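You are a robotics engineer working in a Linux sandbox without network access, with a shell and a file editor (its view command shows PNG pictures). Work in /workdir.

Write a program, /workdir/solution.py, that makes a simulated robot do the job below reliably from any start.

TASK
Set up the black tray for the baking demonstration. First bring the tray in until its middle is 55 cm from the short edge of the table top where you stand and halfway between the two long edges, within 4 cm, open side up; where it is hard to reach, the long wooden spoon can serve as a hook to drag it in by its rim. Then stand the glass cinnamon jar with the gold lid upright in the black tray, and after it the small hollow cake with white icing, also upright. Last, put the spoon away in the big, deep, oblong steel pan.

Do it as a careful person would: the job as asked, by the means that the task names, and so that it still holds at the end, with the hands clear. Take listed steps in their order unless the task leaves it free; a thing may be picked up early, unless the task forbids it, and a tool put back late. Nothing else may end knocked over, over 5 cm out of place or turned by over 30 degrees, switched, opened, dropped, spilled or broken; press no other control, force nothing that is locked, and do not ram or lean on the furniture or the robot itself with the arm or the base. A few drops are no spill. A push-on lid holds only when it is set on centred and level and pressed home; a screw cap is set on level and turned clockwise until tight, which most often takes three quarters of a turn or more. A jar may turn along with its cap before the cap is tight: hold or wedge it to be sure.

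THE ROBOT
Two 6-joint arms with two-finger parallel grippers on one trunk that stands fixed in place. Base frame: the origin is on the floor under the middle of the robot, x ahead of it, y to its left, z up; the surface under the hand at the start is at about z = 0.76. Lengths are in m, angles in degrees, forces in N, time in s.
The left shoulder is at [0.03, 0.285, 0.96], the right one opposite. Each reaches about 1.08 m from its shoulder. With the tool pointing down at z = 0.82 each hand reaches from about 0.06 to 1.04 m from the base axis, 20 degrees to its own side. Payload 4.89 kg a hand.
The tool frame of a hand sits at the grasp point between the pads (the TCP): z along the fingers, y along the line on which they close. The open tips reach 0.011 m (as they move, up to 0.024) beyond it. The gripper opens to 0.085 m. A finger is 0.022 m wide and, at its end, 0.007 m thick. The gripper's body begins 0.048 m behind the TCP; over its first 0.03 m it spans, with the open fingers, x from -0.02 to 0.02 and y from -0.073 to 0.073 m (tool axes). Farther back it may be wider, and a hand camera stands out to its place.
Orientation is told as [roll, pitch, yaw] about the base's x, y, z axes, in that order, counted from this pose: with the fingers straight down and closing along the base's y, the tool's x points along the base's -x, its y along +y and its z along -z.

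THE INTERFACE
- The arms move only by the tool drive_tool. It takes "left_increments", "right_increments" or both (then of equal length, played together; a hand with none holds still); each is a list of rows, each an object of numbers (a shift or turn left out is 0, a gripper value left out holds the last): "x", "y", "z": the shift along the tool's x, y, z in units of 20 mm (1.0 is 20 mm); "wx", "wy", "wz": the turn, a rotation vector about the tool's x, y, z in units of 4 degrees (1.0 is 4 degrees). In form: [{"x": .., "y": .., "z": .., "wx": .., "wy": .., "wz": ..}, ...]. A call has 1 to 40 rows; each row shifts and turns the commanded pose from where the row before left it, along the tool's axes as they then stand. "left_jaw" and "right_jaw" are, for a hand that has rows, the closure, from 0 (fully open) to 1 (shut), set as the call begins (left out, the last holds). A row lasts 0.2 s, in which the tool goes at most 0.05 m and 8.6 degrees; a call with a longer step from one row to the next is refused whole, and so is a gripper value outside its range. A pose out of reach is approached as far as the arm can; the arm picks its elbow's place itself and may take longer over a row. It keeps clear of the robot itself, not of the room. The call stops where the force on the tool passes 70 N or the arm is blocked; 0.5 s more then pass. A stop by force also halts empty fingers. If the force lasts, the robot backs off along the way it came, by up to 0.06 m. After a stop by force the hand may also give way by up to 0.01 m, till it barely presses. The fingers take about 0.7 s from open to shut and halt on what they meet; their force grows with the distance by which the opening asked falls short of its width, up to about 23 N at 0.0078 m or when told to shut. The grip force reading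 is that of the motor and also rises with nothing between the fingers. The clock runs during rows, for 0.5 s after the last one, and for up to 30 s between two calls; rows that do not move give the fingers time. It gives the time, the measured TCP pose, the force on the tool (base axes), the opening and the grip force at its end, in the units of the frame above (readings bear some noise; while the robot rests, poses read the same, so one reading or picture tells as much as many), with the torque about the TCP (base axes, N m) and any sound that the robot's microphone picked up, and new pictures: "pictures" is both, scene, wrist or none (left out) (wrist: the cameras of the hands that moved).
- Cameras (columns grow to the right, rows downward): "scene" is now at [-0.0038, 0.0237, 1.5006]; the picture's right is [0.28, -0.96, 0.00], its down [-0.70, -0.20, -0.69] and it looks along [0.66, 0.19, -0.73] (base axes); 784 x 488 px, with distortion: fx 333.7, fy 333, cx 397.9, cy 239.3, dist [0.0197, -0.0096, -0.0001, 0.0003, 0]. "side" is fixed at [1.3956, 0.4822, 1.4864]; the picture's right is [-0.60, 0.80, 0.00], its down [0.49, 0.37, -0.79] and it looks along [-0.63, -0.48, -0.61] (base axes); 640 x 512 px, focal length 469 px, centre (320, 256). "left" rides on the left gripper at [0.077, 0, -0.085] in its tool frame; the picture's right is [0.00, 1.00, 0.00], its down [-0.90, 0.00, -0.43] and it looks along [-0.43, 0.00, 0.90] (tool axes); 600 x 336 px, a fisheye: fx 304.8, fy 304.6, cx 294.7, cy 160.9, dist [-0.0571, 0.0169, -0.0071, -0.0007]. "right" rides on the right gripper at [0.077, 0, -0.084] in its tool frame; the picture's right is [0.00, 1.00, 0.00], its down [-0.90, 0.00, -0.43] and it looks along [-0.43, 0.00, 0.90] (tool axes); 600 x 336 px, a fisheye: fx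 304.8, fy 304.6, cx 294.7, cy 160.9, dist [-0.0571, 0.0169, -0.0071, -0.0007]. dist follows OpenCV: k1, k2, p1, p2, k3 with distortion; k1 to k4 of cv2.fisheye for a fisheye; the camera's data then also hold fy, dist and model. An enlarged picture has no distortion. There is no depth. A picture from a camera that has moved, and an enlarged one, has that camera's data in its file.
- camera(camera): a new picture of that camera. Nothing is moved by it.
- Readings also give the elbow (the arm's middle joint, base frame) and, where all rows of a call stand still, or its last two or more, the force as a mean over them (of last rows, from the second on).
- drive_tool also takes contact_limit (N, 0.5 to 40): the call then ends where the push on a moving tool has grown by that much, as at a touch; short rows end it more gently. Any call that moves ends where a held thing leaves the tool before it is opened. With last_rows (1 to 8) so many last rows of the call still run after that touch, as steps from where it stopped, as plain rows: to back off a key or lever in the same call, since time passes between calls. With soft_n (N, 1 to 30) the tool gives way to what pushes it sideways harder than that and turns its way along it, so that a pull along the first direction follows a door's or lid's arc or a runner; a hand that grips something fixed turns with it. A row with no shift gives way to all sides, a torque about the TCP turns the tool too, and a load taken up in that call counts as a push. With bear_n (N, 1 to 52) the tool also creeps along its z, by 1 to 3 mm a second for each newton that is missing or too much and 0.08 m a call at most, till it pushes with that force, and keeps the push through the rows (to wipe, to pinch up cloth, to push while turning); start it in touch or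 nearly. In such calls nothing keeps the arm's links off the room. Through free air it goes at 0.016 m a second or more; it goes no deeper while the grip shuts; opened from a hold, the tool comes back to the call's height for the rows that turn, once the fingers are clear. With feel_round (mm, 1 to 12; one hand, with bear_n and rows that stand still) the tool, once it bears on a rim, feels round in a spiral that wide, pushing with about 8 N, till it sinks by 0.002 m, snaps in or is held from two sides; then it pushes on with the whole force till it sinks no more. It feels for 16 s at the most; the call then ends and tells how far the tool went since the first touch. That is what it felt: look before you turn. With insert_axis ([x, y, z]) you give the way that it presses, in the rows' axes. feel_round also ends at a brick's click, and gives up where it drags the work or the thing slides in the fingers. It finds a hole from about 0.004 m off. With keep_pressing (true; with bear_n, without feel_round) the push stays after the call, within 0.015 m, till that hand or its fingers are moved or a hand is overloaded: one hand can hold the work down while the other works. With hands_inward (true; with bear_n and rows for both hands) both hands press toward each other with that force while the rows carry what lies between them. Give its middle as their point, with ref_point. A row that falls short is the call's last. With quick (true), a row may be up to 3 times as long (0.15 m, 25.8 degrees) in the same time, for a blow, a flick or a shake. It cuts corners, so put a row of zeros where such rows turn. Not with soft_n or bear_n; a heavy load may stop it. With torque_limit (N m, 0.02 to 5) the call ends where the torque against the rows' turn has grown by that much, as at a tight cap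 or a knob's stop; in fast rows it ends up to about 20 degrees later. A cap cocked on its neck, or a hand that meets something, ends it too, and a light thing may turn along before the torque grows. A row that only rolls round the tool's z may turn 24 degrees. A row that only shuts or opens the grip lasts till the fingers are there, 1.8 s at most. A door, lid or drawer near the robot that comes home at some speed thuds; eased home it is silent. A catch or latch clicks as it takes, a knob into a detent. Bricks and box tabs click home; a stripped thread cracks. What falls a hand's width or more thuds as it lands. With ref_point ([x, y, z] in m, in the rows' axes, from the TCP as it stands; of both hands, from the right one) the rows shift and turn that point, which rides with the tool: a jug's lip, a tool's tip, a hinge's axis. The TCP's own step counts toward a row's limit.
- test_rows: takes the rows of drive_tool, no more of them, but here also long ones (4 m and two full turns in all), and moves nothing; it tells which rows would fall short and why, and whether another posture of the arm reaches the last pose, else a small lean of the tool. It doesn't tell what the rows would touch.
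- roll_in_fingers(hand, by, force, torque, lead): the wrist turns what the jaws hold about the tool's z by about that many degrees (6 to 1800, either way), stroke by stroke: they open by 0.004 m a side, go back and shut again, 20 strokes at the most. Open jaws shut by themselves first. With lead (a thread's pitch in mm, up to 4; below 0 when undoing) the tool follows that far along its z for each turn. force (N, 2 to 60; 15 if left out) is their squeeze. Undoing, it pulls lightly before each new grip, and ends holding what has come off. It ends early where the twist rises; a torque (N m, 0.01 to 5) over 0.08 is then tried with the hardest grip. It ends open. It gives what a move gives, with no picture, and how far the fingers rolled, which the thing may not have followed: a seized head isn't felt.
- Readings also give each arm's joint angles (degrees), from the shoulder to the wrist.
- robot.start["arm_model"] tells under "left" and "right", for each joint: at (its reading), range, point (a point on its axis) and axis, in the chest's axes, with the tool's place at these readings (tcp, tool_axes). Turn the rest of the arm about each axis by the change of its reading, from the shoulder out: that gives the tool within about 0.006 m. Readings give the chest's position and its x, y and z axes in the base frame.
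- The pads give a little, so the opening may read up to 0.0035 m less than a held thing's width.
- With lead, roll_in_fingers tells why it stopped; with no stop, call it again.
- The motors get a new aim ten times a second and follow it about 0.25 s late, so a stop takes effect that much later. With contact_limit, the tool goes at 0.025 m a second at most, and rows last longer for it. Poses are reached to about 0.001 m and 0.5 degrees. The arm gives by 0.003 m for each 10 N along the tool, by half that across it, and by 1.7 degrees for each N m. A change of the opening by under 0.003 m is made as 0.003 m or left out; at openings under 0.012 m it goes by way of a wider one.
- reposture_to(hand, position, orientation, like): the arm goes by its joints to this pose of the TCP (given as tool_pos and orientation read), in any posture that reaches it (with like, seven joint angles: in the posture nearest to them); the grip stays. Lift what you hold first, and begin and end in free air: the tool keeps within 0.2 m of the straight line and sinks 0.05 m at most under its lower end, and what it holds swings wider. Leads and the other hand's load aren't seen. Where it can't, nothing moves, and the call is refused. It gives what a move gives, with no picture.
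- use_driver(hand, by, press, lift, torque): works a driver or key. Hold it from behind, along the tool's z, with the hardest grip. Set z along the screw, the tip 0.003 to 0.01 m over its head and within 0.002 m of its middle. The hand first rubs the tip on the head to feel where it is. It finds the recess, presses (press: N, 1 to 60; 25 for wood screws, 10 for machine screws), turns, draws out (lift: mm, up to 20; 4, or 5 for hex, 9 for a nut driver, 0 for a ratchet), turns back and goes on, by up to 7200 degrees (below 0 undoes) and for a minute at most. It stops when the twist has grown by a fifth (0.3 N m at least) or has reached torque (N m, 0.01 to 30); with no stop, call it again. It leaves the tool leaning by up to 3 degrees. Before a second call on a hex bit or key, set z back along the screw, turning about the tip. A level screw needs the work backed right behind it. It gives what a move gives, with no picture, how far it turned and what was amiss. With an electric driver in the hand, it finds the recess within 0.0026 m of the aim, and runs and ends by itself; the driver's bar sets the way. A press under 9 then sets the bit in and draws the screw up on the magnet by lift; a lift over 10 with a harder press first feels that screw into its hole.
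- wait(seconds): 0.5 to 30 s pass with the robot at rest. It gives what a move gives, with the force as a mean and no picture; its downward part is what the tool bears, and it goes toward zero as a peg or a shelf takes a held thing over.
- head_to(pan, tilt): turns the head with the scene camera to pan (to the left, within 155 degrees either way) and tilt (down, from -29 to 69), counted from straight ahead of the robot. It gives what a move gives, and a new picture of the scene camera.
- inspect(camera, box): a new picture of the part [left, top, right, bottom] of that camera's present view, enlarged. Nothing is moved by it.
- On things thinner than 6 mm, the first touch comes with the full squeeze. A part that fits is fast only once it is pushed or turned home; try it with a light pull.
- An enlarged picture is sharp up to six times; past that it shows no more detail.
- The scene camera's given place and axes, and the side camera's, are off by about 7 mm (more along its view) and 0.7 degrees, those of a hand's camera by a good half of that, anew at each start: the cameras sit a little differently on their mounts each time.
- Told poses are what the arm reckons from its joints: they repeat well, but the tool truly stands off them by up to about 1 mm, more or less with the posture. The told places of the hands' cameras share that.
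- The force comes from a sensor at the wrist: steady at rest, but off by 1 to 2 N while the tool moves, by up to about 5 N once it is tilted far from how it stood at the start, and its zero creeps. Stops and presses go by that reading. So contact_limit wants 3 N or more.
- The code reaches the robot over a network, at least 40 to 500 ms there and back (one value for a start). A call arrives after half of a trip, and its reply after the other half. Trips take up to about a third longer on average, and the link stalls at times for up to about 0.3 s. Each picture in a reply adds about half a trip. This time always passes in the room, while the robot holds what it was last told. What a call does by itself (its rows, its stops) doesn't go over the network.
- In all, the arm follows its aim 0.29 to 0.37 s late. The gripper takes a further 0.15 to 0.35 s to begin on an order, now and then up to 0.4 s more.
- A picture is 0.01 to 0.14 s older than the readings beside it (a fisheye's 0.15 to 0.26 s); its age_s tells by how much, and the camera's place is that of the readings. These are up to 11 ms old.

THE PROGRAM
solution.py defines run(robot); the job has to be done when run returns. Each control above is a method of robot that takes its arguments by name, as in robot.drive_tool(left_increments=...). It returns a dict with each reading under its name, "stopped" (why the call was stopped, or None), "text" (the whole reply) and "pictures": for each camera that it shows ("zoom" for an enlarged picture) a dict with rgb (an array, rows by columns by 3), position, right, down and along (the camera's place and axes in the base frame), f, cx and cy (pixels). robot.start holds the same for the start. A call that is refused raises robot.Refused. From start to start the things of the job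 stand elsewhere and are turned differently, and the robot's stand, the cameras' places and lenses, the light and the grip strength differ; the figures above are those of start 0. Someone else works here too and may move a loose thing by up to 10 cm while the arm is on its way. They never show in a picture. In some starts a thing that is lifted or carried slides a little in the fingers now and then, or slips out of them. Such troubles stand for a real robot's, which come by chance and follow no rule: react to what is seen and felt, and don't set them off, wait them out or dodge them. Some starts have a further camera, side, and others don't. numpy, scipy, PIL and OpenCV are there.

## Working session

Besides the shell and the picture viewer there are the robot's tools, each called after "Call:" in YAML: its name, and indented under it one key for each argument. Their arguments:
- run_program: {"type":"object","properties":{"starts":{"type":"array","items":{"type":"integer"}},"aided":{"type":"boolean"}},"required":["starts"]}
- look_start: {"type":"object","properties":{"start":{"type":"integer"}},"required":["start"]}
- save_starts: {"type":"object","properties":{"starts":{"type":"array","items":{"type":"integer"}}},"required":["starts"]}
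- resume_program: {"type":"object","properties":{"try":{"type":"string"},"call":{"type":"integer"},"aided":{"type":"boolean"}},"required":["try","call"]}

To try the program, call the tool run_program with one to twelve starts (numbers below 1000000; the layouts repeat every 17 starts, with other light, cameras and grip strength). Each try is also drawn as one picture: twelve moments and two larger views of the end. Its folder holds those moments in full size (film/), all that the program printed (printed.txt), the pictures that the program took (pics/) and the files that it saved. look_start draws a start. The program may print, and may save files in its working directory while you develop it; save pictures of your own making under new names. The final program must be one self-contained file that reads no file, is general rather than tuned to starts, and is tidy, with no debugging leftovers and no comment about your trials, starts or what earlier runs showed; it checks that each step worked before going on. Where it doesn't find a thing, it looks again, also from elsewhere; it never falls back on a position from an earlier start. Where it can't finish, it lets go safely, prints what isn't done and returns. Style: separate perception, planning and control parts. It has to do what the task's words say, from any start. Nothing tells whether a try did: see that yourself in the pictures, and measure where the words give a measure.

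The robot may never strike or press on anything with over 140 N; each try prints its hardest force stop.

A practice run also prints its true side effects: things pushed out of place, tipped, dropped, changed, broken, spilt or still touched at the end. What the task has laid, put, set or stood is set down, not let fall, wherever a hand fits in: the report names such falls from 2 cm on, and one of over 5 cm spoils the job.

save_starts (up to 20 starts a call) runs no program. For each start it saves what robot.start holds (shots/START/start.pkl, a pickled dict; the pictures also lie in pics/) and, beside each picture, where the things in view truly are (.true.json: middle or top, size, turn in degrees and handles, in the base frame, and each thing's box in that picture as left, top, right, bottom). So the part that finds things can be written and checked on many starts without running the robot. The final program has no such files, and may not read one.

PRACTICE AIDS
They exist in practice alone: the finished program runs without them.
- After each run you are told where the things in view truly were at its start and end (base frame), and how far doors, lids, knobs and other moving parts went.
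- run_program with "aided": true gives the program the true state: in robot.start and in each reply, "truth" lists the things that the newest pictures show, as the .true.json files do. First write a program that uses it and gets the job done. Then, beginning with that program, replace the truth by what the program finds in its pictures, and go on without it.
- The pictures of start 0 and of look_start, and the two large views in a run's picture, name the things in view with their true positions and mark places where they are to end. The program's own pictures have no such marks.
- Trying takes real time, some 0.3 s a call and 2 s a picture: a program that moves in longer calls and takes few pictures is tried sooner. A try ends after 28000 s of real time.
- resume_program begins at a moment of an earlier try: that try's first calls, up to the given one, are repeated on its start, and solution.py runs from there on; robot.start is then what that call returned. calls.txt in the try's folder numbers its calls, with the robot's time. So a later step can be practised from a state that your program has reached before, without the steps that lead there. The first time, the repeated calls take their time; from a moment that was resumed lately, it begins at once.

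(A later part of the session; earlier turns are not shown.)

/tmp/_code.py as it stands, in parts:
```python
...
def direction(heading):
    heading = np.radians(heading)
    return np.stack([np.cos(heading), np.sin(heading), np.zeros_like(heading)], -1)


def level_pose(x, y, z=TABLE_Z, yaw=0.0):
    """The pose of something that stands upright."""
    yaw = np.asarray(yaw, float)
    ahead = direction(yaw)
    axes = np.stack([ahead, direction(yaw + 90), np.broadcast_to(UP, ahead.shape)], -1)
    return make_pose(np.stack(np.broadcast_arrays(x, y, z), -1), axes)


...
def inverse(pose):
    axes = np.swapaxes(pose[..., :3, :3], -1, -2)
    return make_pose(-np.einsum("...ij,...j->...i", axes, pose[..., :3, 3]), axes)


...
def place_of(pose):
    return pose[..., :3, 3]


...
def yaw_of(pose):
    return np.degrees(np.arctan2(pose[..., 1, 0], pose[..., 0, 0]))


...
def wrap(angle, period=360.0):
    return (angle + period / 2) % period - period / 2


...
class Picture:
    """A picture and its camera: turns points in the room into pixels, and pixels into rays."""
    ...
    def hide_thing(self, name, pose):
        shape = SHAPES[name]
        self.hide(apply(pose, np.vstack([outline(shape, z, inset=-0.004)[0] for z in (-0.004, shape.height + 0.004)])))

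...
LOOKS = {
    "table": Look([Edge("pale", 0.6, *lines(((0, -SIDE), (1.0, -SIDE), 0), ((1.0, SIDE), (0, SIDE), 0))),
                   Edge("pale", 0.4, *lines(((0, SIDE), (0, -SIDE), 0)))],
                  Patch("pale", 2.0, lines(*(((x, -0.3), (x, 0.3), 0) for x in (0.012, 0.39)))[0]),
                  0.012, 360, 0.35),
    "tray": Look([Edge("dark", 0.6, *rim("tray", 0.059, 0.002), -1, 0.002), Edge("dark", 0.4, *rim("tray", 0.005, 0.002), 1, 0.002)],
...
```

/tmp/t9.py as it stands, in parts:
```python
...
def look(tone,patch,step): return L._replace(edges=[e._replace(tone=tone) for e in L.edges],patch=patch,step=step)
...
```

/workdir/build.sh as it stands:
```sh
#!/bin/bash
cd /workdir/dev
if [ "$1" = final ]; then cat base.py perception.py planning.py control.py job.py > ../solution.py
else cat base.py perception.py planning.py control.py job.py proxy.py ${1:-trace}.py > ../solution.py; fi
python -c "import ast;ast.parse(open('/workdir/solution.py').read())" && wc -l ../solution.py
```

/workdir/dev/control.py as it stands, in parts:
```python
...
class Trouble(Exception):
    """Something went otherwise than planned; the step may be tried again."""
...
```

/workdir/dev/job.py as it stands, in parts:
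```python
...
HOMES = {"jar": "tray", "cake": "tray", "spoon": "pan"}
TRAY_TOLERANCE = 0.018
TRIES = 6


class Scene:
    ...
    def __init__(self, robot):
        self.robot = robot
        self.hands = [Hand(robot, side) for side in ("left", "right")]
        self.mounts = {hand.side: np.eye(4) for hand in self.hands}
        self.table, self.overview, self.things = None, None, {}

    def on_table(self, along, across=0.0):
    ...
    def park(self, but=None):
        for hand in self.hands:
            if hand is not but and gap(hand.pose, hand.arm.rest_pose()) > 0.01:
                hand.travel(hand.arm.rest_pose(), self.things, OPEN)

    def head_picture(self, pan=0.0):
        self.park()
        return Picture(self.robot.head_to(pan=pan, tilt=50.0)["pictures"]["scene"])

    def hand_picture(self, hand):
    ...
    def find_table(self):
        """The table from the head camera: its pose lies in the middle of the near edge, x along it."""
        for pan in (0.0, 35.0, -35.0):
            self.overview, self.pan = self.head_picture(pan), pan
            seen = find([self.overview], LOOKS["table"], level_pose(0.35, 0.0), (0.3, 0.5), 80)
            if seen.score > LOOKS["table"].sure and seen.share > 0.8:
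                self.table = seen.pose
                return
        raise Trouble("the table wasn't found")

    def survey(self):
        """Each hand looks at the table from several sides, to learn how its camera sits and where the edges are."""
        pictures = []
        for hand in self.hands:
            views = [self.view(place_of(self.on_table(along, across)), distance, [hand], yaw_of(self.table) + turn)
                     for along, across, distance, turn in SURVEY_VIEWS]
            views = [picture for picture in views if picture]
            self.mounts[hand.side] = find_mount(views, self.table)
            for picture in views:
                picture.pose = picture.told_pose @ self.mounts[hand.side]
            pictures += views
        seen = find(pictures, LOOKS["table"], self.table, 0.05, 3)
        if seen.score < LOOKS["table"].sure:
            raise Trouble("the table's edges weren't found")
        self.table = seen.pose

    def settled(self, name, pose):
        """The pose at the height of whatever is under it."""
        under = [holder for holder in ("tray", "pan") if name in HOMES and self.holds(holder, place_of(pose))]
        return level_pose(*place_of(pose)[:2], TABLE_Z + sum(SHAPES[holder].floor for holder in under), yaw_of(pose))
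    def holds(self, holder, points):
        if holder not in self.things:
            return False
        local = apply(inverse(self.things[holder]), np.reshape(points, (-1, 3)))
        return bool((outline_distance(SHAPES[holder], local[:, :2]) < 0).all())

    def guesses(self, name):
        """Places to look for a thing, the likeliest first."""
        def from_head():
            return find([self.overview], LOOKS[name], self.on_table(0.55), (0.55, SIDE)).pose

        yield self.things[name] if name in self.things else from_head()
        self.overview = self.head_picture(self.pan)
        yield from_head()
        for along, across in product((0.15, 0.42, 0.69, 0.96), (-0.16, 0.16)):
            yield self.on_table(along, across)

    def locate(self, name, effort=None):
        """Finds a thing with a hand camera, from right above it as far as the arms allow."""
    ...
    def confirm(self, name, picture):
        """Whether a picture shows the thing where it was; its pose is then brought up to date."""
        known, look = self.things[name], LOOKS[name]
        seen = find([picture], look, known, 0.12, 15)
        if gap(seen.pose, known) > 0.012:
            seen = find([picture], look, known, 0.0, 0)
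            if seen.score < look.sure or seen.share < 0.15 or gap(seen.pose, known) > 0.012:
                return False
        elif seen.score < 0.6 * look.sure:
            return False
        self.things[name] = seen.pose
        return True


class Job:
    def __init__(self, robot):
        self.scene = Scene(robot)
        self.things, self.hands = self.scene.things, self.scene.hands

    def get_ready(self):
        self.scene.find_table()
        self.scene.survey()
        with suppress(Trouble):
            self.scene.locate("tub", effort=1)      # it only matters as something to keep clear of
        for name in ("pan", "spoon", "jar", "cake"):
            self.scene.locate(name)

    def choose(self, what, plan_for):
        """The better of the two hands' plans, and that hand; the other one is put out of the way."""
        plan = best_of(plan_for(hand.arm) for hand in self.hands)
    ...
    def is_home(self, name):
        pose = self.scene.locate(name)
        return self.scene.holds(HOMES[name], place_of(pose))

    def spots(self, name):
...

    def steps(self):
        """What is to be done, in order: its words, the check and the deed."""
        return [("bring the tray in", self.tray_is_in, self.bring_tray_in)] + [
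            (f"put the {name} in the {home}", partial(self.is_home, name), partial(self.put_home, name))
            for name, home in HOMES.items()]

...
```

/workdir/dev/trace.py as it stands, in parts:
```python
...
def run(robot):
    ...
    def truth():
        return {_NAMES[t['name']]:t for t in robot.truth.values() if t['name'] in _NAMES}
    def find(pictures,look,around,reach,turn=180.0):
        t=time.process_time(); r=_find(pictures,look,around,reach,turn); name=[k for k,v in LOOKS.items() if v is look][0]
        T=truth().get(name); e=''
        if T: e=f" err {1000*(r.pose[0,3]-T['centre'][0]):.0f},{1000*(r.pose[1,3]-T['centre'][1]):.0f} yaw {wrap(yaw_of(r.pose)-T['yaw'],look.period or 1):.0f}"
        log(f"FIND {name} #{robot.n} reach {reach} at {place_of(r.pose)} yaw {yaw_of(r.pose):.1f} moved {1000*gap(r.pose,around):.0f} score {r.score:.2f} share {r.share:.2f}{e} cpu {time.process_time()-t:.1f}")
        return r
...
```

```bash
cd /workdir && cat dev/t_plan.py && python - <<'E'
p='/workdir/dev/job.py'; s=open(p).read()
s=s.replace('''TRIES = 6
''','''MOST_DEEDS = 14             # tries of all steps together

Step = namedtuple("Step", "words is_done do")
''')
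s=s.replace('''        self.table, self.overview, self.things = None, None, {}
''','''        self.table, self.overview, self.head_pan, self.things = None, None, 0.0, {}
''')
s=s.replace('''    def head_picture(self, pan=0.0):
        self.park()
        return Picture(self.robot.head_to(pan=pan, tilt=50.0)["pictures"]["scene"])
''','''    def head_picture(self):
        self.park()
        return Picture(self.robot.head_to(pan=self.head_pan, tilt=50.0)["pictures"]["scene"])
''')
s=s.replace('''        for pan in (0.0, 35.0, -35.0):
            self.overview, self.pan = self.head_picture(pan), pan
''','''        for self.head_pan in (0.0, 35.0, -35.0):
            self.overview = self.head_picture()
''')
s=s.replace('''        """Each hand looks at the table from several sides, to learn how its camera sits and where the edges are."""''','''        """Each hand looks at the table from several sides, to learn how its camera sits; returns the pictures."""''')
s=s.replace('''            pictures += views
        seen = find(pictures, LOOKS["table"], self.table, 0.05, 3)
''','''            pictures += views
        return pictures

    def measure_table(self, pictures):
        """The table's edges from the hand cameras, which are more exact than the head's."""
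        for picture, (name, pose) in product(pictures, self.things.items()):
            picture.hide_thing(name, pose)
        seen = find(pictures, LOOKS["table"]._replace(step=0.006), self.table, 0.04, 3)
''')
s=s.replace("self.head_picture(self.pan)","self.head_picture()")
s=s.replace('''        """Whether a picture shows the thing where it was; its pose is then brought up to date."""''','''        """Whether a picture shows the thing where it was; if it shows most of it, its pose is brought up to date."""''')
s=s.replace('''        self.things[name] = seen.pose
        return True
''','''        if seen.share > 0.7:
            self.things[name] = seen.pose
        return True
''')
s=s.replace('''        self.things, self.hands = self.scene.things, self.scene.hands

    def get_ready(self):
        self.scene.find_table()
        self.scene.survey()
''','''        self.things, self.hands = self.scene.things, self.scene.hands
        self.steps = [Step("bring the tray in", self.tray_is_in, self.bring_tray_in)] + [
            Step(f"put the {name} in the {home}", partial(self.is_home, name), partial(self.put_home, name))
            for name, home in HOMES.items()]
        self.left_to_do = self.steps

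    def get_ready(self):
        self.scene.find_table()
        pictures = self.scene.survey()
''')
s=s.replace('''            self.scene.locate(name)

    def choose''','''            self.scene.locate(name)
        self.scene.measure_table(pictures)

    def choose''')
s=s.replace('''        pose = self.scene.locate(name)
        return self.scene.holds(HOMES[name], place_of(pose))
''','''        if HOMES[name] != "tray":       # the tray has just been looked at
            self.scene.locate(HOMES[name])
        return self.scene.holds(HOMES[name], place_of(self.scene.locate(name)))
''')
i=s.index('    def steps(self):')
s=s[:i]+'''    def next_step(self):
        """Looks at each step's outcome in turn; returns the first step that isn't done, or None."""
        for i, step in enumerate(self.steps):
            if not step.is_done():
                self.left_to_do = self.steps[i:]
                return step
        self.left_to_do = []
        return None

    def carry_out(self):
        self.get_ready()
        for _ in range(MOST_DEEDS):
            try:
                step = self.next_step()
                if step is None:
                    return
                step.do()
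            except Trouble as trouble:
                print(f"Trouble: {trouble}. Looking again.")
        if self.next_step():
            raise Trouble("too many tries went wrong")


def run(robot):
    job = Job(robot)
    try:
        job.carry_out()
        print("The tray is in, jar and cake stand in it, and the spoon lies in the pan.")
    except (Trouble, robot.Refused) as trouble:
        print(f"Giving up: {trouble}. Not done: {'; '.join(step.words for step in job.left_to_do)}.")
    with suppress(Trouble, robot.Refused):
        job.scene.park()
'''
open(p,'w').write(s)
p='/workdir/dev/trace.py'; s=open(p).read()
s=s.replace('''name=[k for k,v in LOOKS.items() if v is look][0]''','''name=[k for k,v in LOOKS.items() if v.edges is look.edges][0]''')
s=s.replace('''        log(f"FIND''','''        tb=robot.truth.get('skirted table top')
        if name=='table' and tb:
            yaw=wrap(tb['yaw']+180); E=inverse(level_pose(*(np.array(tb['top'])-direction(yaw)*0.348)[:2],0.76,yaw))@r.pose@level_pose(0.55,0,0); e=f" goalerr {1000*E[0,3]:.0f},{1000*E[1,3]:.0f} yaw {yaw_of(E):.1f}"
        log(f"FIND''')
open(p,'w').write(s)
E
./build.sh
```

```text
import sys,time; sys.path.insert(0,'/workdir')
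exec(open('/workdir/dev/base.py').read()); exec(open('/workdir/dev/planning.py').read())
from util import load
np.set_printoptions(suppress=True,precision=3,linewidth=200)
NAMES={'black tray':'tray','sealed cinnamon jar':'jar','mini iced cake':'cake','wooden spoon':'spoon','deep steel pan':'pan','lidded tub':'tub'}
def truth_things(T):
    th={NAMES[n]:level_pose(t['centre'][0],t['centre'][1],0.761 if n=='black tray' else 0.76,t['yaw']) for n,t in T.items() if n in NAMES}
    tb=T['skirted table top']; yaw=wrap(tb['yaw']+180); o=np.array(tb['top'])-direction(yaw)*0.898
    return level_pose(o[0],o[1],0.76,yaw),th
def desc(arm,g):
    return '%s pos %s tilt %.0f q %s'%(arm.side,place_of(g),np.degrees(np.arcsin(-g[2,0])),arm.joints_for(g).round(0))
if __name__=='__main__':
  for s in range(17):
    d,T=load(s); arms={k:Arm(k,d) for k in ('left','right')}
    if s==0:
      for k,a in arms.items():
        P=make_pose(d[k+'_tool_pos'],Rotation.from_euler('xyz',d[k+'_orientation'],degrees=True).as_matrix()@np.diag([-1,1,-1]))
        print(a.upper,a.fore,a.wrist,a.upper_offset,a.wrist_offset,a.hand,a.joints_for(P),d[k+'_joint angles'],np.abs(a.pose_at(a.joints_for(P))-P).max(),place_of(a.rest_pose()))
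        q=np.array([20,30,60,120,70,-100.]); print(a.joints_for(a.pose_at(q)))
    table,th=truth_things(T); goal=apply(table,[[0.55,0,0]])[0]
    t=time.time(); p=best_of(plan_drag(a,th,goal) for a in arms.values())
    print(s,'tray %.2f'%p.merit,desc(arms[p.side],p.grip),'turn %.0f'%wrap(yaw_of(p.target)-yaw_of(th['tray'])),'%.1fs'%(time.time()-t)); th['tray']=p.target
    for n in ('jar','cake','spoon'):
        t=time.time(); p=best_of(plan_transfer(a,n,th,pan_spots(th['pan']) if n=='spoon' else tray_spots(th['tray'])) for a in arms.values())
        if p is None: print('   ',n,'NONE'); continue
        print('   ',n,'%.2f'%p.merit,desc(arms[p.side],p.grip),'->',arms[p.side].joints_for(p.target@inverse(th[n])@p.grip).round(0),'%.1fs'%(time.time()-t)); th[n]=p.target
1278 ../solution.py
```

Call:
run_program:
  starts: [43,44,45,46,47,48,49,50]
  aided: true

```text
start 43: the program ran to its end; ended at 319 s after 130 calls; force stops 0; side effects: none; picture: runs/011_start43/film.png
truly, at the start (base frame, m): black tray middle [0.877, 0.078, 0.791], turned -20.0 degrees; skirted table top top [1.145, 0.1, 0.76], turned 180.0 degrees; sealed cinnamon jar middle [0.705, -0.192, 0.808], turned -32.0 degrees; mini iced cake middle [1.012, -0.146, 0.804], turned 69.0 degrees; wooden spoon middle [0.578, 0.25, 0.768], turned -90.0 degrees; deep steel pan middle [0.4, -0.03, 0.814], turned -90.0 degrees; lidded tub lid middle [0.485, 0.35, 0.824], turned -175.0 degrees; lidded tub middle [0.485, 0.35, 0.793], turned -175.0 degrees; steel tray middle [0.4, -0.03, 0.78], turned -90.0 degrees
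truly, at the end (base frame, m): black tray middle [0.794, 0.101, 0.791], turned -21.0 degrees; skirted table top top [1.145, 0.1, 0.76], turned 180.0 degrees; sealed cinnamon jar middle [0.848, 0.081, 0.813], turned -9.0 degrees; mini iced cake middle [0.73, 0.123, 0.808], turned 58.0 degrees; wooden spoon middle [0.399, -0.03, 0.776], turned -125.0 degrees; deep steel pan middle [0.399, -0.03, 0.814], turned -90.0 degrees; lidded tub lid middle [0.485, 0.35, 0.824], turned -175.0 degrees; lidded tub middle [0.485, 0.35, 0.793], turned -175.0 degrees
The tray is in, jar and cake stand in it, and the spoon lies in the pan.

start 44: the program ran to its end; ended at 625 s after 317 calls; force stops 0; side effects: none; picture: runs/011_start44/film.png
truly, at the start (base frame, m): black tray middle [0.996, 0.02, 0.791], turned -169.0 degrees; skirted table top top [1.145, 0.0, 0.76], turned -180.0 degrees; sealed cinnamon jar middle [0.8, -0.237, 0.809], turned 163.0 degrees; mini iced cake middle [1.068, -0.288, 0.802], turned -59.0 degrees; wooden spoon middle [0.578, 0.15, 0.768], turned -90.0 degrees; deep steel pan middle [0.4, -0.13, 0.814], turned -90.0 degrees; lidded tub lid middle [0.485, 0.25, 0.824], turned -175.0 degrees; lidded tub middle [0.485, 0.25, 0.793], turned -175.0 degrees; steel tray middle [0.4, -0.13, 0.78], turned -90.0 degrees
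truly, at the end (base frame, m): black tray middle [0.794, -0.003, 0.791], turned -169.0 degrees; skirted table top top [1.145, 0.0, 0.76], turned -180.0 degrees; sealed cinnamon jar middle [0.732, -0.016, 0.813], turned 179.0 degrees; mini iced cake middle [0.87, 0.012, 0.808], turned -96.0 degrees; wooden spoon middle [0.582, 0.183, 0.768], turned -90.0 degrees; deep steel pan middle [0.4, -0.13, 0.814], turned -90.0 degrees; lidded tub lid middle [0.481, 0.255, 0.824], turned -171.0 degrees; lidded tub middle [0.481, 0.255, 0.793], turned -171.0 degrees
Trouble: the spoon slipped out of the fingers. Looking again.
Trouble: the fingers touched something on their way to the spoon. Looking again.
Trouble: the pan isn't where it was. Looking again.
Trouble: the fingers touched something on their way to the spoon. Looking again.
Trouble: the fingers touched something on their way to the spoon. Looking again.
Trouble: the fingers touched something on their way to the spoon. Looking again.
Trouble: the fingers touched something on their way to the spoon. Looking again.
Trouble: the fingers touched something on their way to the spoon. Looking again.
Trouble: the pan isn't where it was. Looking again.
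Trouble: the fingers touched something on their way to the spoon. Looking again.
Trouble: the fingers touched something on their way to the spoon. Looking again.
Giving up: too many tries went wrong. Not done: put the spoon in the pan.

start 45: the program ran to its end; ended at 289 s after 122 calls; force stops 0; side effects: none; picture: runs/011_start45/film.png
truly, at the start (base frame, m): black tray middle [1.005, 0.149, 0.791], turned -175.0 degrees; skirted table top top [1.145, 0.1, 0.76], turned -180.0 degrees; sealed cinnamon jar middle [0.589, -0.191, 0.807], turned 115.0 degrees; mini iced cake middle [0.898, -0.204, 0.802], turned -101.0 degrees; wooden spoon middle [0.578, 0.25, 0.768], turned -90.0 degrees; deep steel pan middle [0.4, -0.03, 0.814], turned -90.0 degrees; lidded tub lid middle [0.485, 0.35, 0.824], turned -175.0 degrees; lidded tub middle [0.485, 0.35, 0.793], turned -175.0 degrees; steel tray middle [0.4, -0.03, 0.78], turned -90.0 degrees
truly, at the end (base frame, m): black tray middle [0.793, 0.102, 0.791], turned -174.0 degrees; skirted table top top [1.145, 0.1, 0.76], turned -180.0 degrees; sealed cinnamon jar middle [0.732, 0.096, 0.813], turned 150.0 degrees; mini iced cake middle [0.851, 0.106, 0.808], turned -63.0 degrees; wooden spoon middle [0.4, -0.03, 0.776], turned -125.0 degrees; deep steel pan middle [0.399, -0.03, 0.814], turned -90.0 degrees; lidded tub lid middle [0.485, 0.35, 0.824], turned -175.0 degrees; lidded tub middle [0.485, 0.35, 0.793], turned -175.0 degrees
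The tray is in, jar and cake stand in it, and the spoon lies in the pan.

start 46: the program ran to its end; ended at 259 s after 120 calls; force stops 0; side effects: none; picture: runs/011_start46/film.png
truly, at the start (base frame, m): black tray middle [0.964, -0.058, 0.791], turned 96.0 degrees; skirted table top top [1.195, -0.05, 0.76], turned 180.0 degrees; sealed cinnamon jar middle [0.693, -0.3, 0.807], turned 163.0 degrees; mini iced cake middle [1.099, -0.351, 0.802], turned -20.0 degrees; wooden spoon middle [0.628, 0.1, 0.768], turned -90.0 degrees; deep steel pan middle [0.45, -0.18, 0.814], turned -90.0 degrees; lidded tub lid middle [0.535, 0.2, 0.824], turned -175.0 degrees; lidded tub middle [0.535, 0.2, 0.793], turned -175.0 degrees; steel tray middle [0.45, -0.18, 0.78], turned -90.0 degrees
truly, at the end (base frame, m): black tray middle [0.843, -0.05, 0.791], turned 97.0 degrees; skirted table top top [1.195, -0.05, 0.76], turned 180.0 degrees; sealed cinnamon jar middle [0.848, -0.108, 0.813], turned 148.0 degrees; mini iced cake middle [0.832, 0.03, 0.808], turned 36.0 degrees; wooden spoon middle [0.45, -0.179, 0.776], turned -126.0 degrees; deep steel pan middle [0.45, -0.18, 0.814], turned -90.0 degrees; lidded tub lid middle [0.535, 0.2, 0.824], turned -175.0 degrees
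The tray is in, jar and cake stand in it, and the spoon lies in the pan.

start 47: the program ran to its end; ended at 346 s after 134 calls; force stops 0; side effects: none; picture: runs/011_start47/film.png
truly, at the start (base frame, m): black tray middle [0.871, 0.178, 0.791], turned -86.0 degrees; skirted table top top [1.145, 0.1, 0.76], turned 180.0 degrees; sealed cinnamon jar middle [0.624, -0.126, 0.807], turned 169.0 degrees; mini iced cake middle [0.832, -0.193, 0.802], turned 155.0 degrees; wooden spoon middle [0.578, 0.25, 0.768], turned -90.0 degrees; deep steel pan middle [0.4, -0.03, 0.814], turned -90.0 degrees; lidded tub lid middle [0.485, 0.35, 0.824], turned -175.0 degrees; lidded tub middle [0.485, 0.35, 0.793], turned -175.0 degrees
truly, at the end (base frame, m): black tray middle [0.793, 0.102, 0.791], turned -86.0 degrees; skirted table top top [1.145, 0.1, 0.76], turned 180.0 degrees; sealed cinnamon jar middle [0.786, 0.16, 0.813], turned -150.0 degrees; mini iced cake middle [0.795, 0.041, 0.808], turned 174.0 degrees; wooden spoon middle [0.4, -0.029, 0.776], turned -126.0 degrees; deep steel pan middle [0.4, -0.03, 0.814], turned -90.0 degrees; lidded tub lid middle [0.485, 0.35, 0.824], turned -175.0 degrees; lidded tub middle [0.485, 0.35, 0.793], turned -175.0 degrees
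Trouble: the jar isn't where it was. Looking again.
The tray is in, jar and cake stand in it, and the spoon lies in the pan.

start 48: the program ran to its end; ended at 370 s after 165 calls; force stops 0; side effects: none; picture: runs/011_start48/film.png
truly, at the start (base frame, m): black tray middle [1.037, -0.261, 0.791], turned 93.0 degrees; skirted table top top [1.163, -0.456, 0.76], turned 135.0 degrees; sealed cinnamon jar middle [0.576, -0.272, 0.807], turned -47.0 degrees; mini iced cake middle [1.025, -0.593, 0.802], turned -70.0 degrees; wooden spoon middle [0.868, 0.051, 0.768], turned -135.0 degrees; deep steel pan middle [0.544, -0.021, 0.814], turned -135.0 degrees; steel tray middle [0.544, -0.021, 0.78], turned -135.0 degrees
truly, at the end (base frame, m): black tray middle [0.914, -0.208, 0.791], turned 63.0 degrees; skirted table top top [1.163, -0.456, 0.76], turned 135.0 degrees; sealed cinnamon jar middle [0.885, -0.26, 0.813], turned -29.0 degrees; mini iced cake middle [1.025, -0.593, 0.802], turned -70.0 degrees; wooden spoon middle [0.868, 0.051, 0.768], turned -135.0 degrees; deep steel pan middle [0.544, -0.021, 0.814], turned -135.0 degrees
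Trouble: the tray isn't where it was. Looking again.
Trouble: the tray isn't where it was. Looking again.
Trouble: the tray isn't where it was. Looking again.
Trouble: the tray isn't where it was. Looking again.
Trouble: the tray isn't where it was. Looking again.
Trouble: the tray isn't where it was. Looking again.
Trouble: the tray isn't where it was. Looking again.
Trouble: the tray isn't where it was. Looking again.
Trouble: the tray isn't where it was. Looking again.
Trouble: the tray isn't where it was. Looking again.
Trouble: the tray isn't where it was. Looking again.
Trouble: the tray isn't where it was. Looking again.
Giving up: too many tries went wrong. Not done: put the cake in the tray; put the spoon in the pan.

start 49: the program ran to its end; ended at 268 s after 122 calls; force stops 0; side effects: none; picture: runs/011_start49/film.png
truly, at the start (base frame, m): black tray middle [0.865, 0.119, 0.791], turned -178.0 degrees; skirted table top top [1.145, 0.05, 0.76], turned 180.0 degrees; sealed cinnamon jar middle [0.67, -0.223, 0.807], turned 152.0 degrees; mini iced cake middle [0.949, -0.245, 0.803], turned -115.0 degrees; wooden spoon middle [0.578, 0.2, 0.768], turned -90.0 degrees; deep steel pan middle [0.4, -0.08, 0.814], turned -90.0 degrees; lidded tub lid middle [0.485, 0.3, 0.824], turned -175.0 degrees; lidded tub middle [0.485, 0.3, 0.793], turned -175.0 degrees; steel tray middle [0.4, -0.08, 0.78], turned -90.0 degrees
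truly, at the end (base frame, m): black tray middle [0.794, 0.048, 0.791], turned -178.0 degrees; skirted table top top [1.145, 0.05, 0.76], turned 180.0 degrees; sealed cinnamon jar middle [0.852, 0.051, 0.813], turned -178.0 degrees; mini iced cake middle [0.734, 0.045, 0.808], turned -94.0 degrees; wooden spoon middle [0.4, -0.079, 0.776], turned -125.0 degrees; deep steel pan middle [0.4, -0.08, 0.814], turned -90.0 degrees; lidded tub lid middle [0.485, 0.3, 0.824], turned -175.0 degrees; lidded tub middle [0.485, 0.3, 0.793], turned -175.0 degrees
The tray is in, jar and cake stand in it, and the spoon lies in the pan.

start 50: the program ran to its end; ended at 297 s after 131 calls; force stops 0; side effects: none; picture: runs/011_start50/film.png
truly, at the start (base frame, m): black tray middle [0.989, 0.09, 0.791], turned 93.0 degrees; skirted table top top [1.145, 0.0, 0.76], turned 180.0 degrees; sealed cinnamon jar middle [0.596, -0.275, 0.807], turned 29.0 degrees; mini iced cake middle [0.926, -0.228, 0.802], turned -36.0 degrees; wooden spoon middle [0.578, 0.15, 0.768], turned -90.0 degrees; deep steel pan middle [0.4, -0.13, 0.814], turned -90.0 degrees; lidded tub lid middle [0.485, 0.25, 0.824], turned -175.0 degrees; lidded tub middle [0.485, 0.25, 0.793], turned -175.0 degrees; steel tray middle [0.4, -0.13, 0.78], turned -90.0 degrees
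truly, at the end (base frame, m): black tray middle [0.792, 0.001, 0.791], turned 93.0 degrees; skirted table top top [1.145, 0.0, 0.76], turned 180.0 degrees; sealed cinnamon jar middle [0.787, 0.06, 0.813], turned 40.0 degrees; mini iced cake middle [0.792, -0.06, 0.808], turned -3.0 degrees; wooden spoon middle [0.399, -0.13, 0.776], turned -125.0 degrees; deep steel pan middle [0.4, -0.13, 0.814], turned -90.0 degrees; lidded tub lid middle [0.485, 0.25, 0.824], turned -175.0 degrees; lidded tub middle [0.485, 0.25, 0.793], turned -175.0 degrees
Trouble: the jar isn't where it was. Looking again.
The tray is in, jar and cake stand in it, and the spoon lies in the pan.
```

```bash
cd /workdir && grep -h "goalerr" runs/011_*/log.txt | cut -c1-140; grep -n "slipped" -B22 -A60 runs/011_start44/log.txt | cut -c1-200 | head -110
```

```text
FIND table #3 reach (0.3, 0.5) at [0.2306 0.109  0.76  ] yaw 0.7 moved 162 score 0.53 share 1.00 goalerr -16,16 yaw 0.7 cpu 1.6
FIND table #32 reach 0.04 at [0.2396 0.1007 0.76  ] yaw -0.0 moved 12 score 0.75 share 0.77 goalerr -7,1 yaw -0.0 cpu 3.2
FIND table #3 reach (0.3, 0.5) at [ 0.2541 -0.0126  0.76  ] yaw 0.8 moved 97 score 0.55 share 1.00 goalerr 7,-4 yaw 0.8 cpu 1.4
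FIND table #50 reach 0.04 at [0.2415 0.0004 0.76  ] yaw -0.1 moved 18 score 0.73 share 0.80 goalerr -5,-1 yaw -0.1 cpu 1.8
FIND table #3 reach (0.3, 0.5) at [0.2381 0.0982 0.76  ] yaw 0.2 moved 149 score 0.51 share 1.00 goalerr -9,-0 yaw 0.2 cpu 1.7
FIND table #32 reach 0.04 at [0.2412 0.1009 0.76  ] yaw -0.0 moved 4 score 0.74 share 0.76 goalerr -6,1 yaw -0.0 cpu 1.9
FIND table #3 reach (0.3, 0.5) at [ 0.2909 -0.0494  0.76  ] yaw -0.5 moved 77 score 0.68 share 1.00 goalerr -6,-4 yaw -0.5 cpu 1.4
FIND table #32 reach 0.04 at [ 0.2906 -0.0493  0.76  ] yaw -0.1 moved 0 score 0.78 share 0.77 goalerr -6,0 yaw -0.1 cpu 1.9
FIND table #3 reach (0.3, 0.5) at [0.2352 0.1219 0.76  ] yaw -1.0 moved 167 score 0.48 share 1.00 goalerr -12,13 yaw -1.0 cpu 1.7
FIND table #32 reach 0.04 at [0.2408 0.0992 0.76  ] yaw 0.0 moved 23 score 0.75 share 0.77 goalerr -6,-1 yaw 0.0 cpu 3.3
FIND table #3 reach (0.3, 0.5) at [0.5174 0.1873 0.76  ] yaw -44.8 moved 251 score 0.52 share 1.00 goalerr -13,0 yaw 0.2 cpu 1.4
FIND table #45 reach 0.04 at [0.5232 0.1846 0.76  ] yaw -45.0 moved 6 score 0.73 share 0.80 goalerr -7,0 yaw -0.0 cpu 1.8
FIND table #3 reach (0.3, 0.5) at [0.2393 0.0464 0.76  ] yaw -0.1 moved 120 score 0.72 share 1.00 goalerr -8,-5 yaw -0.1 cpu 1.4
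FIND table #32 reach 0.04 at [0.2402 0.0499 0.76  ] yaw -0.0 moved 4 score 0.74 share 0.75 goalerr -7,-0 yaw -0.0 cpu 1.7
FIND table #3 reach (0.3, 0.5) at [0.237  0.0073 0.76  ] yaw 0.4 moved 113 score 0.74 share 1.00 goalerr -10,11 yaw 0.4 cpu 1.5
FIND table #32 reach 0.04 at [0.2404 0.0012 0.76  ] yaw -0.0 moved 7 score 0.75 share 0.75 goalerr -7,1 yaw -0.0 cpu 3.2
160-  [110] drive_tool {left: 18, left_jaw: 0.0} t=229.3 p=[0.444, -0.1053, 1.0377] w=0.0851 g=0.0 F=[0.7, 0.0, 0.4]
161-  [111] drive_tool {left: 1, pictures: wrist} t=230.2 p=[0.4432, -0.105, 1.0379] w=0.0851 g=0.1 F=[0.5, -0.3, 0.5]
162-FIND pan #111 reach 0.17 at [ 0.3998 -0.1304  0.76  ] yaw 89.9 moved 0 score 0.50 share 0.95 err -0,-0 yaw -0 cpu 0.4
163-  [112] drive_tool {left: 9, left_jaw: 0.0} t=233.1 p=[0.5903, 0.1577, 0.9702] w=0.0851 g=0.0 F=[-0.5, -0.4, 0.3]
164-  [113] drive_tool {left: 1, pictures: wrist} t=234.0 p=[0.5903, 0.1576, 0.9702] w=0.0851 g=0.1 F=[-0.6, -0.6, 0.4]
165-FIND spoon #113 reach 0.17 at [0.5782 0.1509 0.76  ] yaw -90.0 moved 0 score 0.61 share 0.95 err 0,1 yaw -0 cpu 0.8
166-  [114] drive_tool {left: 10, left_jaw: 0.482} t=237.6 p=[0.578, 0.1615, 0.8859] w=0.0445 g=0.1 F=[0.1, 0.0, 1.0]
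167-  [115] drive_tool {left: 1, pictures: wrist} t=238.5 p=[0.5778, 0.1614, 0.8861] w=0.0445 g=0.1 F=[0.4, -0.2, 0.7]
168-FIND spoon #115 reach 0.12 at [0.5778 0.1503 0.76  ] yaw -90.1 moved 1 score 0.65 share 0.65 err -0,0 yaw -0 cpu 0.4
169-  [116] drive_tool {left: 3} t=240.2 p=[0.5785, 0.1604, 0.8408] w=0.0445 g=0.1 F=[-0.1, -0.1, 0.7]
170-  [117] drive_tool {left: 1, pictures: wrist} t=241.1 p=[0.5784, 0.1605, 0.8409] w=0.0445 g=0.1 F=[-0.1, -0.2, 0.7]
171-FIND spoon #117 reach 0.12 at [0.5781 0.1502 0.76  ] yaw -90.1 moved 1 score 0.63 share 0.64 err 0,0 yaw -0 cpu 0.4
172-  [118] drive_tool {left: 13, contact_limit: 5.0} t=244.8 p=[0.5784, 0.161, 0.7856] w=0.0445 g=0.1 F=[0.5, 0.2, 0.4]
173-  [119] drive_tool {left: 1, left_jaw: 1.0} t=246.5 p=[0.5784, 0.161, 0.7855] w=0.0116 g=37.7 F=[0.2, -0.1, 0.7]
174-      truth wooden spoon [0.578, 0.15, 0.768] -> [0.581, 0.171, 0.768] yaw -90.0 -90.0 tilt 13
175-  [120] drive_tool {left: 7} t=248.4 p=[0.5777, 0.1611, 0.9079] w=0.0 g=28.7 F=[-0.3, -0.3, 0.0] STOP stopped in row 7 (left hand): the held thing left the tool; the commanded pose is now the 
176-  [121] drive_tool {left: 5} t=250.1 p=[0.5778, 0.1612, 0.9078] w=0.0 g=28.2 F=[0.0, 0.1, -0.5]
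177-  [122] drive_tool {left: 5} t=251.8 p=[0.5778, 0.1612, 0.9078] w=0.0 g=28.3 F=[0.2, 0.2, -0.4]
178-  [123] drive_tool {left: 5} t=253.4 p=[0.5778, 0.1612, 0.9078] w=0.0 g=28.0 F=[0.1, 0.0, -0.4]
179-  [124] drive_tool {left: 5} t=255.1 p=[0.5778, 0.1612, 0.9078] w=0.0 g=28.0 F=[0.1, 0.0, -0.2]
180-  [125] drive_tool {left: 1, left_jaw: 0.647} t=256.6 p=[0.5778, 0.1612, 0.9078] w=0.03 g=0.0 F=[-0.1, -0.1, -0.1]
181-  [126] drive_tool {left: 8} t=258.9 p=[0.5771, 0.1612, 1.0528] w=0.03 g=0.1 F=[-0.3, -0.2, -0.5]
182:PRINT Trouble: the spoon slipped out of the fingers. Looking again.
183-  [127] drive_tool {left: 7, left_jaw: 0.0} t=261.0 p=[0.7788, 0.0469, 1.0468] w=0.0851 g=0.0 F=[0.0, 0.8, 0.0]
184-  [128] drive_tool {left: 1, pictures: wrist} t=261.9 p=[0.7786, 0.0468, 1.0471] w=0.0851 g=0.1 F=[-0.2, 0.8, -0.2]
185-FIND tray #128 reach 0.17 at [ 0.7927 -0.0045  0.76  ] yaw 10.8 moved 0 score 0.75 share 0.85 err -1,-2 yaw -0 cpu 0.3
186-  [129] drive_tool {left: 4, left_jaw: 0.0} t=263.8 p=[0.7284, -0.0013, 0.9834] w=0.0851 g=0.0 F=[0.1, 0.4, 0.3]
187-  [130] drive_tool {left: 1, pictures: wrist} t=264.7 p=[0.7284, -0.0013, 0.9835] w=0.0851 g=0.1 F=[0.1, 0.3, 0.2]
188-FIND jar #130 reach 0.17 at [ 0.7323 -0.0175  0.764 ] yaw 10.9 moved 0 score 0.74 share 1.00 err 0,-1 yaw -0 cpu 0.0
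189-  [131] drive_tool {left: 5, left_jaw: 0.0} t=266.6 p=[0.8469, 0.0517, 0.9745] w=0.0851 g=0.0 F=[-0.3, 0.3, -0.4]
190-  [132] drive_tool {left: 1, pictures: wrist} t=267.4 p=[0.8468, 0.0517, 0.9747] w=0.0851 g=0.0 F=[-0.3, 0.2, -0.2]
191-FIND cake #132 reach 0.17 at [0.8703 0.012  0.764 ] yaw -34.0 moved 1 score 0.74 share 1.00 err 0,-0 yaw -0 cpu 0.0
192-  [133] drive_tool {left: 14, left_jaw: 0.0} t=271.0 p=[0.4029, -0.1194, 1.044] w=0.0851 g=0.0 F=[0.3, -0.2, 0.7]
193-  [134] drive_tool {left: 1, pictures: wrist} t=271.9 p=[0.4029, -0.1195, 1.044] w=0.0851 g=0.2 F=[0.3, -0.1, 0.6]
194-FIND pan #134 reach 0.17 at [ 0.4001 -0.1304  0.76  ] yaw 89.9 moved 0 score 0.56 share 0.94 err 0,-0 yaw -0 cpu 0.4
195-  [135] drive_tool {left: 10, left_jaw: 0.0} t=275.1 p=[0.568, 0.1604, 0.9688] w=0.0851 g=0.1 F=[0.1, 0.1, 0.1]
196-  [136] drive_tool {left: 1, pictures: wrist} t=275.9 p=[0.5681, 0.16, 0.9688] w=0.0851 g=0.0 F=[-0.1, 0.2, -0.1]
197-FIND spoon #136 reach 0.17 at [0.5808 0.1713 0.76  ] yaw -89.7 moved 20 score 0.60 share 0.95 err -0,0 yaw 0 cpu 0.9
198-  [137] drive_tool {left: 8, left_jaw: 0.482} t=279.2 p=[0.5814, 0.1808, 0.8857] w=0.0445 g=0.0 F=[-0.3, -0.2, 0.7]
199-  [138] drive_tool {left: 1, pictures: wrist} t=280.1 p=[0.5814, 0.1809, 0.8858] w=0.0445 g=0.0 F=[-0.1, -0.2, 0.8]
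200-FIND spoon #138 reach 0.12 at [0.5812 0.1716 0.76  ] yaw -89.8 moved 1 score 0.61 share 0.66 err 0,1 yaw 0 cpu 0.4
201-  [139] drive_tool {left: 3} t=281.9 p=[0.58, 0.1816, 0.8403] w=0.0445 g=0.0 F=[0.1, -0.1, 1.1]
202-  [140] drive_tool {left: 1, pictures: wrist} t=282.7 p=[0.5801, 0.1816, 0.8406] w=0.0445 g=0.1 F=[0.0, -0.1, 0.9]
203-FIND spoon #140 reach 0.12 at [0.5811 0.172  0.76  ] yaw -89.9 moved 1 score 0.64 share 0.64 err 0,1 yaw 0 cpu 0.4
204-  [141] drive_tool {left: 13, contact_limit: 5.0} t=285.9 p=[0.5815, 0.1809, 0.8038] w=0.0445 g=0.0 F=[0.5, 0.0, -0.5] STOP stopped in row 11 (left hand): the force on the tool changed by as much 
205-  [142] drive_tool {left: 5} t=287.5 p=[0.5803, 0.1815, 0.8861] w=0.0445 g=0.0 F=[0.1, -0.1, -0.1]
206-PRINT Trouble: the fingers touched something on their way to the spoon. Looking again.
207-  [143] drive_tool {left: 9, left_jaw: 0.0} t=290.0 p=[0.7655, 0.0412, 1.046] w=0.0851 g=0.2 F=[-0.1, 1.0, 0.3]
208-  [144] drive_tool {left: 1, pictures: wrist} t=290.9 p=[0.7654, 0.0414, 1.0459] w=0.0851 g=0.1 F=[-0.3, 0.9, 0.4]
209-FIND tray #144 reach 0.17 at [ 0.7933 -0.0044  0.76  ] yaw 11.2 moved 1 score 0.75 share 0.92 err -1,-1 yaw 0 cpu 0.3
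210-  [145] drive_tool {left: 4, left_jaw: 0.0} t=292.8 p=[0.7238, -0.0032, 0.9842] w=0.0851 g=0.0 F=[0.0, 0.3, 0.2]
211-  [146] drive_tool {left: 1, pictures: wrist} t=293.7 p=[0.7239, -0.0029, 0.9843] w=0.0851 g=0.0 F=[0.2, 0.3, 0.2]
212-FIND jar #146 reach 0.17 at [ 0.7322 -0.0169  0.764 ] yaw 10.9 moved 1 score 0.80 share 1.00 err 0,-1 yaw -0 cpu 0.0
213-  [147] drive_tool {left: 5, left_jaw: 0.0} t=295.4 p=[0.8474, 0.052, 0.9743] w=0.0851 g=0.0 F=[-0.4, 0.4, 0.1]
214-  [148] drive_tool {left: 1, pictures: wrist} t=296.3 p=[0.8471, 0.052, 0.9742] w=0.0851 g=0.0 F=[-0.3, 0.7, 0.0]
215-FIND cake #148 reach 0.17 at [0.87   0.0119 0.764 ] yaw -34.0 moved 0 score 0.74 share 1.00 err 0,-0 yaw -0 cpu 0.0
216-  [149] drive_tool {left: 14, left_jaw: 0.0} t=299.9 p=[0.4033, -0.12, 1.043] w=0.0851 g=0.0 F=[0.6, -0.1, 0.6]
217-  [150] drive_tool {left: 1, pictures: wrist} t=300.8 p=[0.4035, -0.12, 1.043] w=0.0851 g=0.1 F=[0.6, 0.0, 0.4]
218-FIND pan #150 reach 0.17 at [ 0.3999 -0.1306  0.76  ] yaw 89.9 moved 0 score 0.56 share 0.94 err -0,-1 yaw -0 cpu 0.4
219-  [151] drive_tool {left: 10, left_jaw: 0.0} t=304.1 p=[0.5723, 0.1809, 0.971] w=0.0851 g=0.1 F=[-0.2, -0.1, 0.3]
220-  [152] drive_tool {left: 1, pictures: wrist} t=305.0 p=[0.5723, 0.1806, 0.9712] w=0.0851 g=0.1 F=[-0.2, -0.2, 0.4]
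221-FIND spoon #152 reach 0.17 at [0.5812 0.1713 0.76  ] yaw -89.8 moved 0 score 0.63 share 1.00 err 0,0 yaw 0 cpu 0.9
222-  [153] drive_tool {left: 8, left_jaw: 0.482} t=308.3 p=[0.5813, 0.1806, 0.8857] w=0.0441 g=0.0 F=[0.3, 0.0, 0.4]
223-  [154] drive_tool {left: 1, pictures: wrist} t=309.2 p=[0.5814, 0.1806, 0.8859] w=0.0441 g=0.2 F=[0.0, 0.1, 0.5]
224-FIND spoon #154 reach 0.12 at [0.5808 0.1715 0.76  ] yaw -89.7 moved 0 score 0.61 share 0.66 err -0,0 yaw 0 cpu 0.4
225-  [155] drive_tool {left: 3} t=310.9 p=[0.5804, 0.1817, 0.84] w=0.0441 g=0.1 F=[-0.1, -0.1, 0.6]
226-  [156] drive_tool {left: 1, pictures: wrist} t=311.8 p=[0.5805, 0.1817, 0.8404] w=0.0441 g=0.0 F=[0.0, -0.2, 0.6]
227-FIND spoon #156 reach 0.12 at [0.5812 0.1723 0.76  ] yaw -89.8 moved 1 score 0.61 share 0.64 err 0,1 yaw 0 cpu 0.4
228-  [157] drive_tool {left: 12, contact_limit: 5.0} t=315.3 p=[0.5815, 0.1813, 0.7858] w=0.0441 g=0.1 F=[0.3, 0.1, 0.4]
229-  [158] drive_tool {left: 1, left_jaw: 1.0} t=316.8 p=[0.5818, 0.1813, 0.7859] w=0.0116 g=37.5 F=[-0.3, 0.1, 3.0]
230-      truth wooden spoon [0.582, 0.171, 0.768] -> [0.581, 0.171, 0.892] yaw -90.0 -90.0 tilt 11
231-  [159] drive_tool {left: 7} t=318.9 p=[0.5812, 0.1815, 0.9101] w=0.0116 g=37.7 F=[0.1, 0.2, -0.7]
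232-      truth wooden spoon [0.581, 0.171, 0.892] -> [0.4, -0.131, 0.894] yaw -90.0 -126.0 tilt 10
233-  [160] drive_tool {left: 16} t=322.8 p=[0.4062, -0.1224, 0.9116] w=0.0116 g=37.5 F=[0.5, 0.4, -0.3]
234-  [161] drive_tool {left: 1, pictures: wrist} t=323.6 p=[0.4058, -0.1223, 0.9117] w=0.0116 g=37.7 F=[0.1, 0.1, 0.0]
235-FIND spoon #161 reach (0.03, 0.002) at [ 0.3989 -0.1293  0.8859] yaw -123.7 moved 2 score 0.48 share 0.34 err -1,2 yaw 2 cpu 0.3
236-FIND pan #161 reach 0.12 at [ 0.4795 -0.0372  0.76  ] yaw 97.8 moved 123 score 0.38 share 0.09 err 80,93 yaw 8 cpu 0.5
237-FIND pan #161 reach 0.0 at [ 0.3915 -0.1255  0.76  ] yaw 92.8 moved 10 score 0.27 share 0.08 err -9,4 yaw 3 cpu 0.4
238-  [162] drive_tool {left: 2} t=326.0 p=[0.406, -0.1224, 0.9105] w=0.0116 g=38.0 F=[0.4, 0.0, -0.3]
239-      truth wooden spoon [0.4, -0.131, 0.893] -> [0.582, 0.174, 0.894] yaw -126.0 -90.0 tilt 7
240-  [163] drive_tool {left: 16} t=329.9 p=[0.5822, 0.1804, 0.9115] w=0.0112 g=38.1 F=[0.0, -0.4, -0.2]
241-  [164] drive_tool {left: 2} t=331.0 p=[0.581, 0.1807, 0.9116] w=0.0112 g=37.5 F=[0.1, -0.3, -0.3]
242-      truth wooden spoon [0.581, 0.174, 0.894] -> [0.581, 0.174, 0.784] yaw -90.0 -90.0 tilt 7
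```

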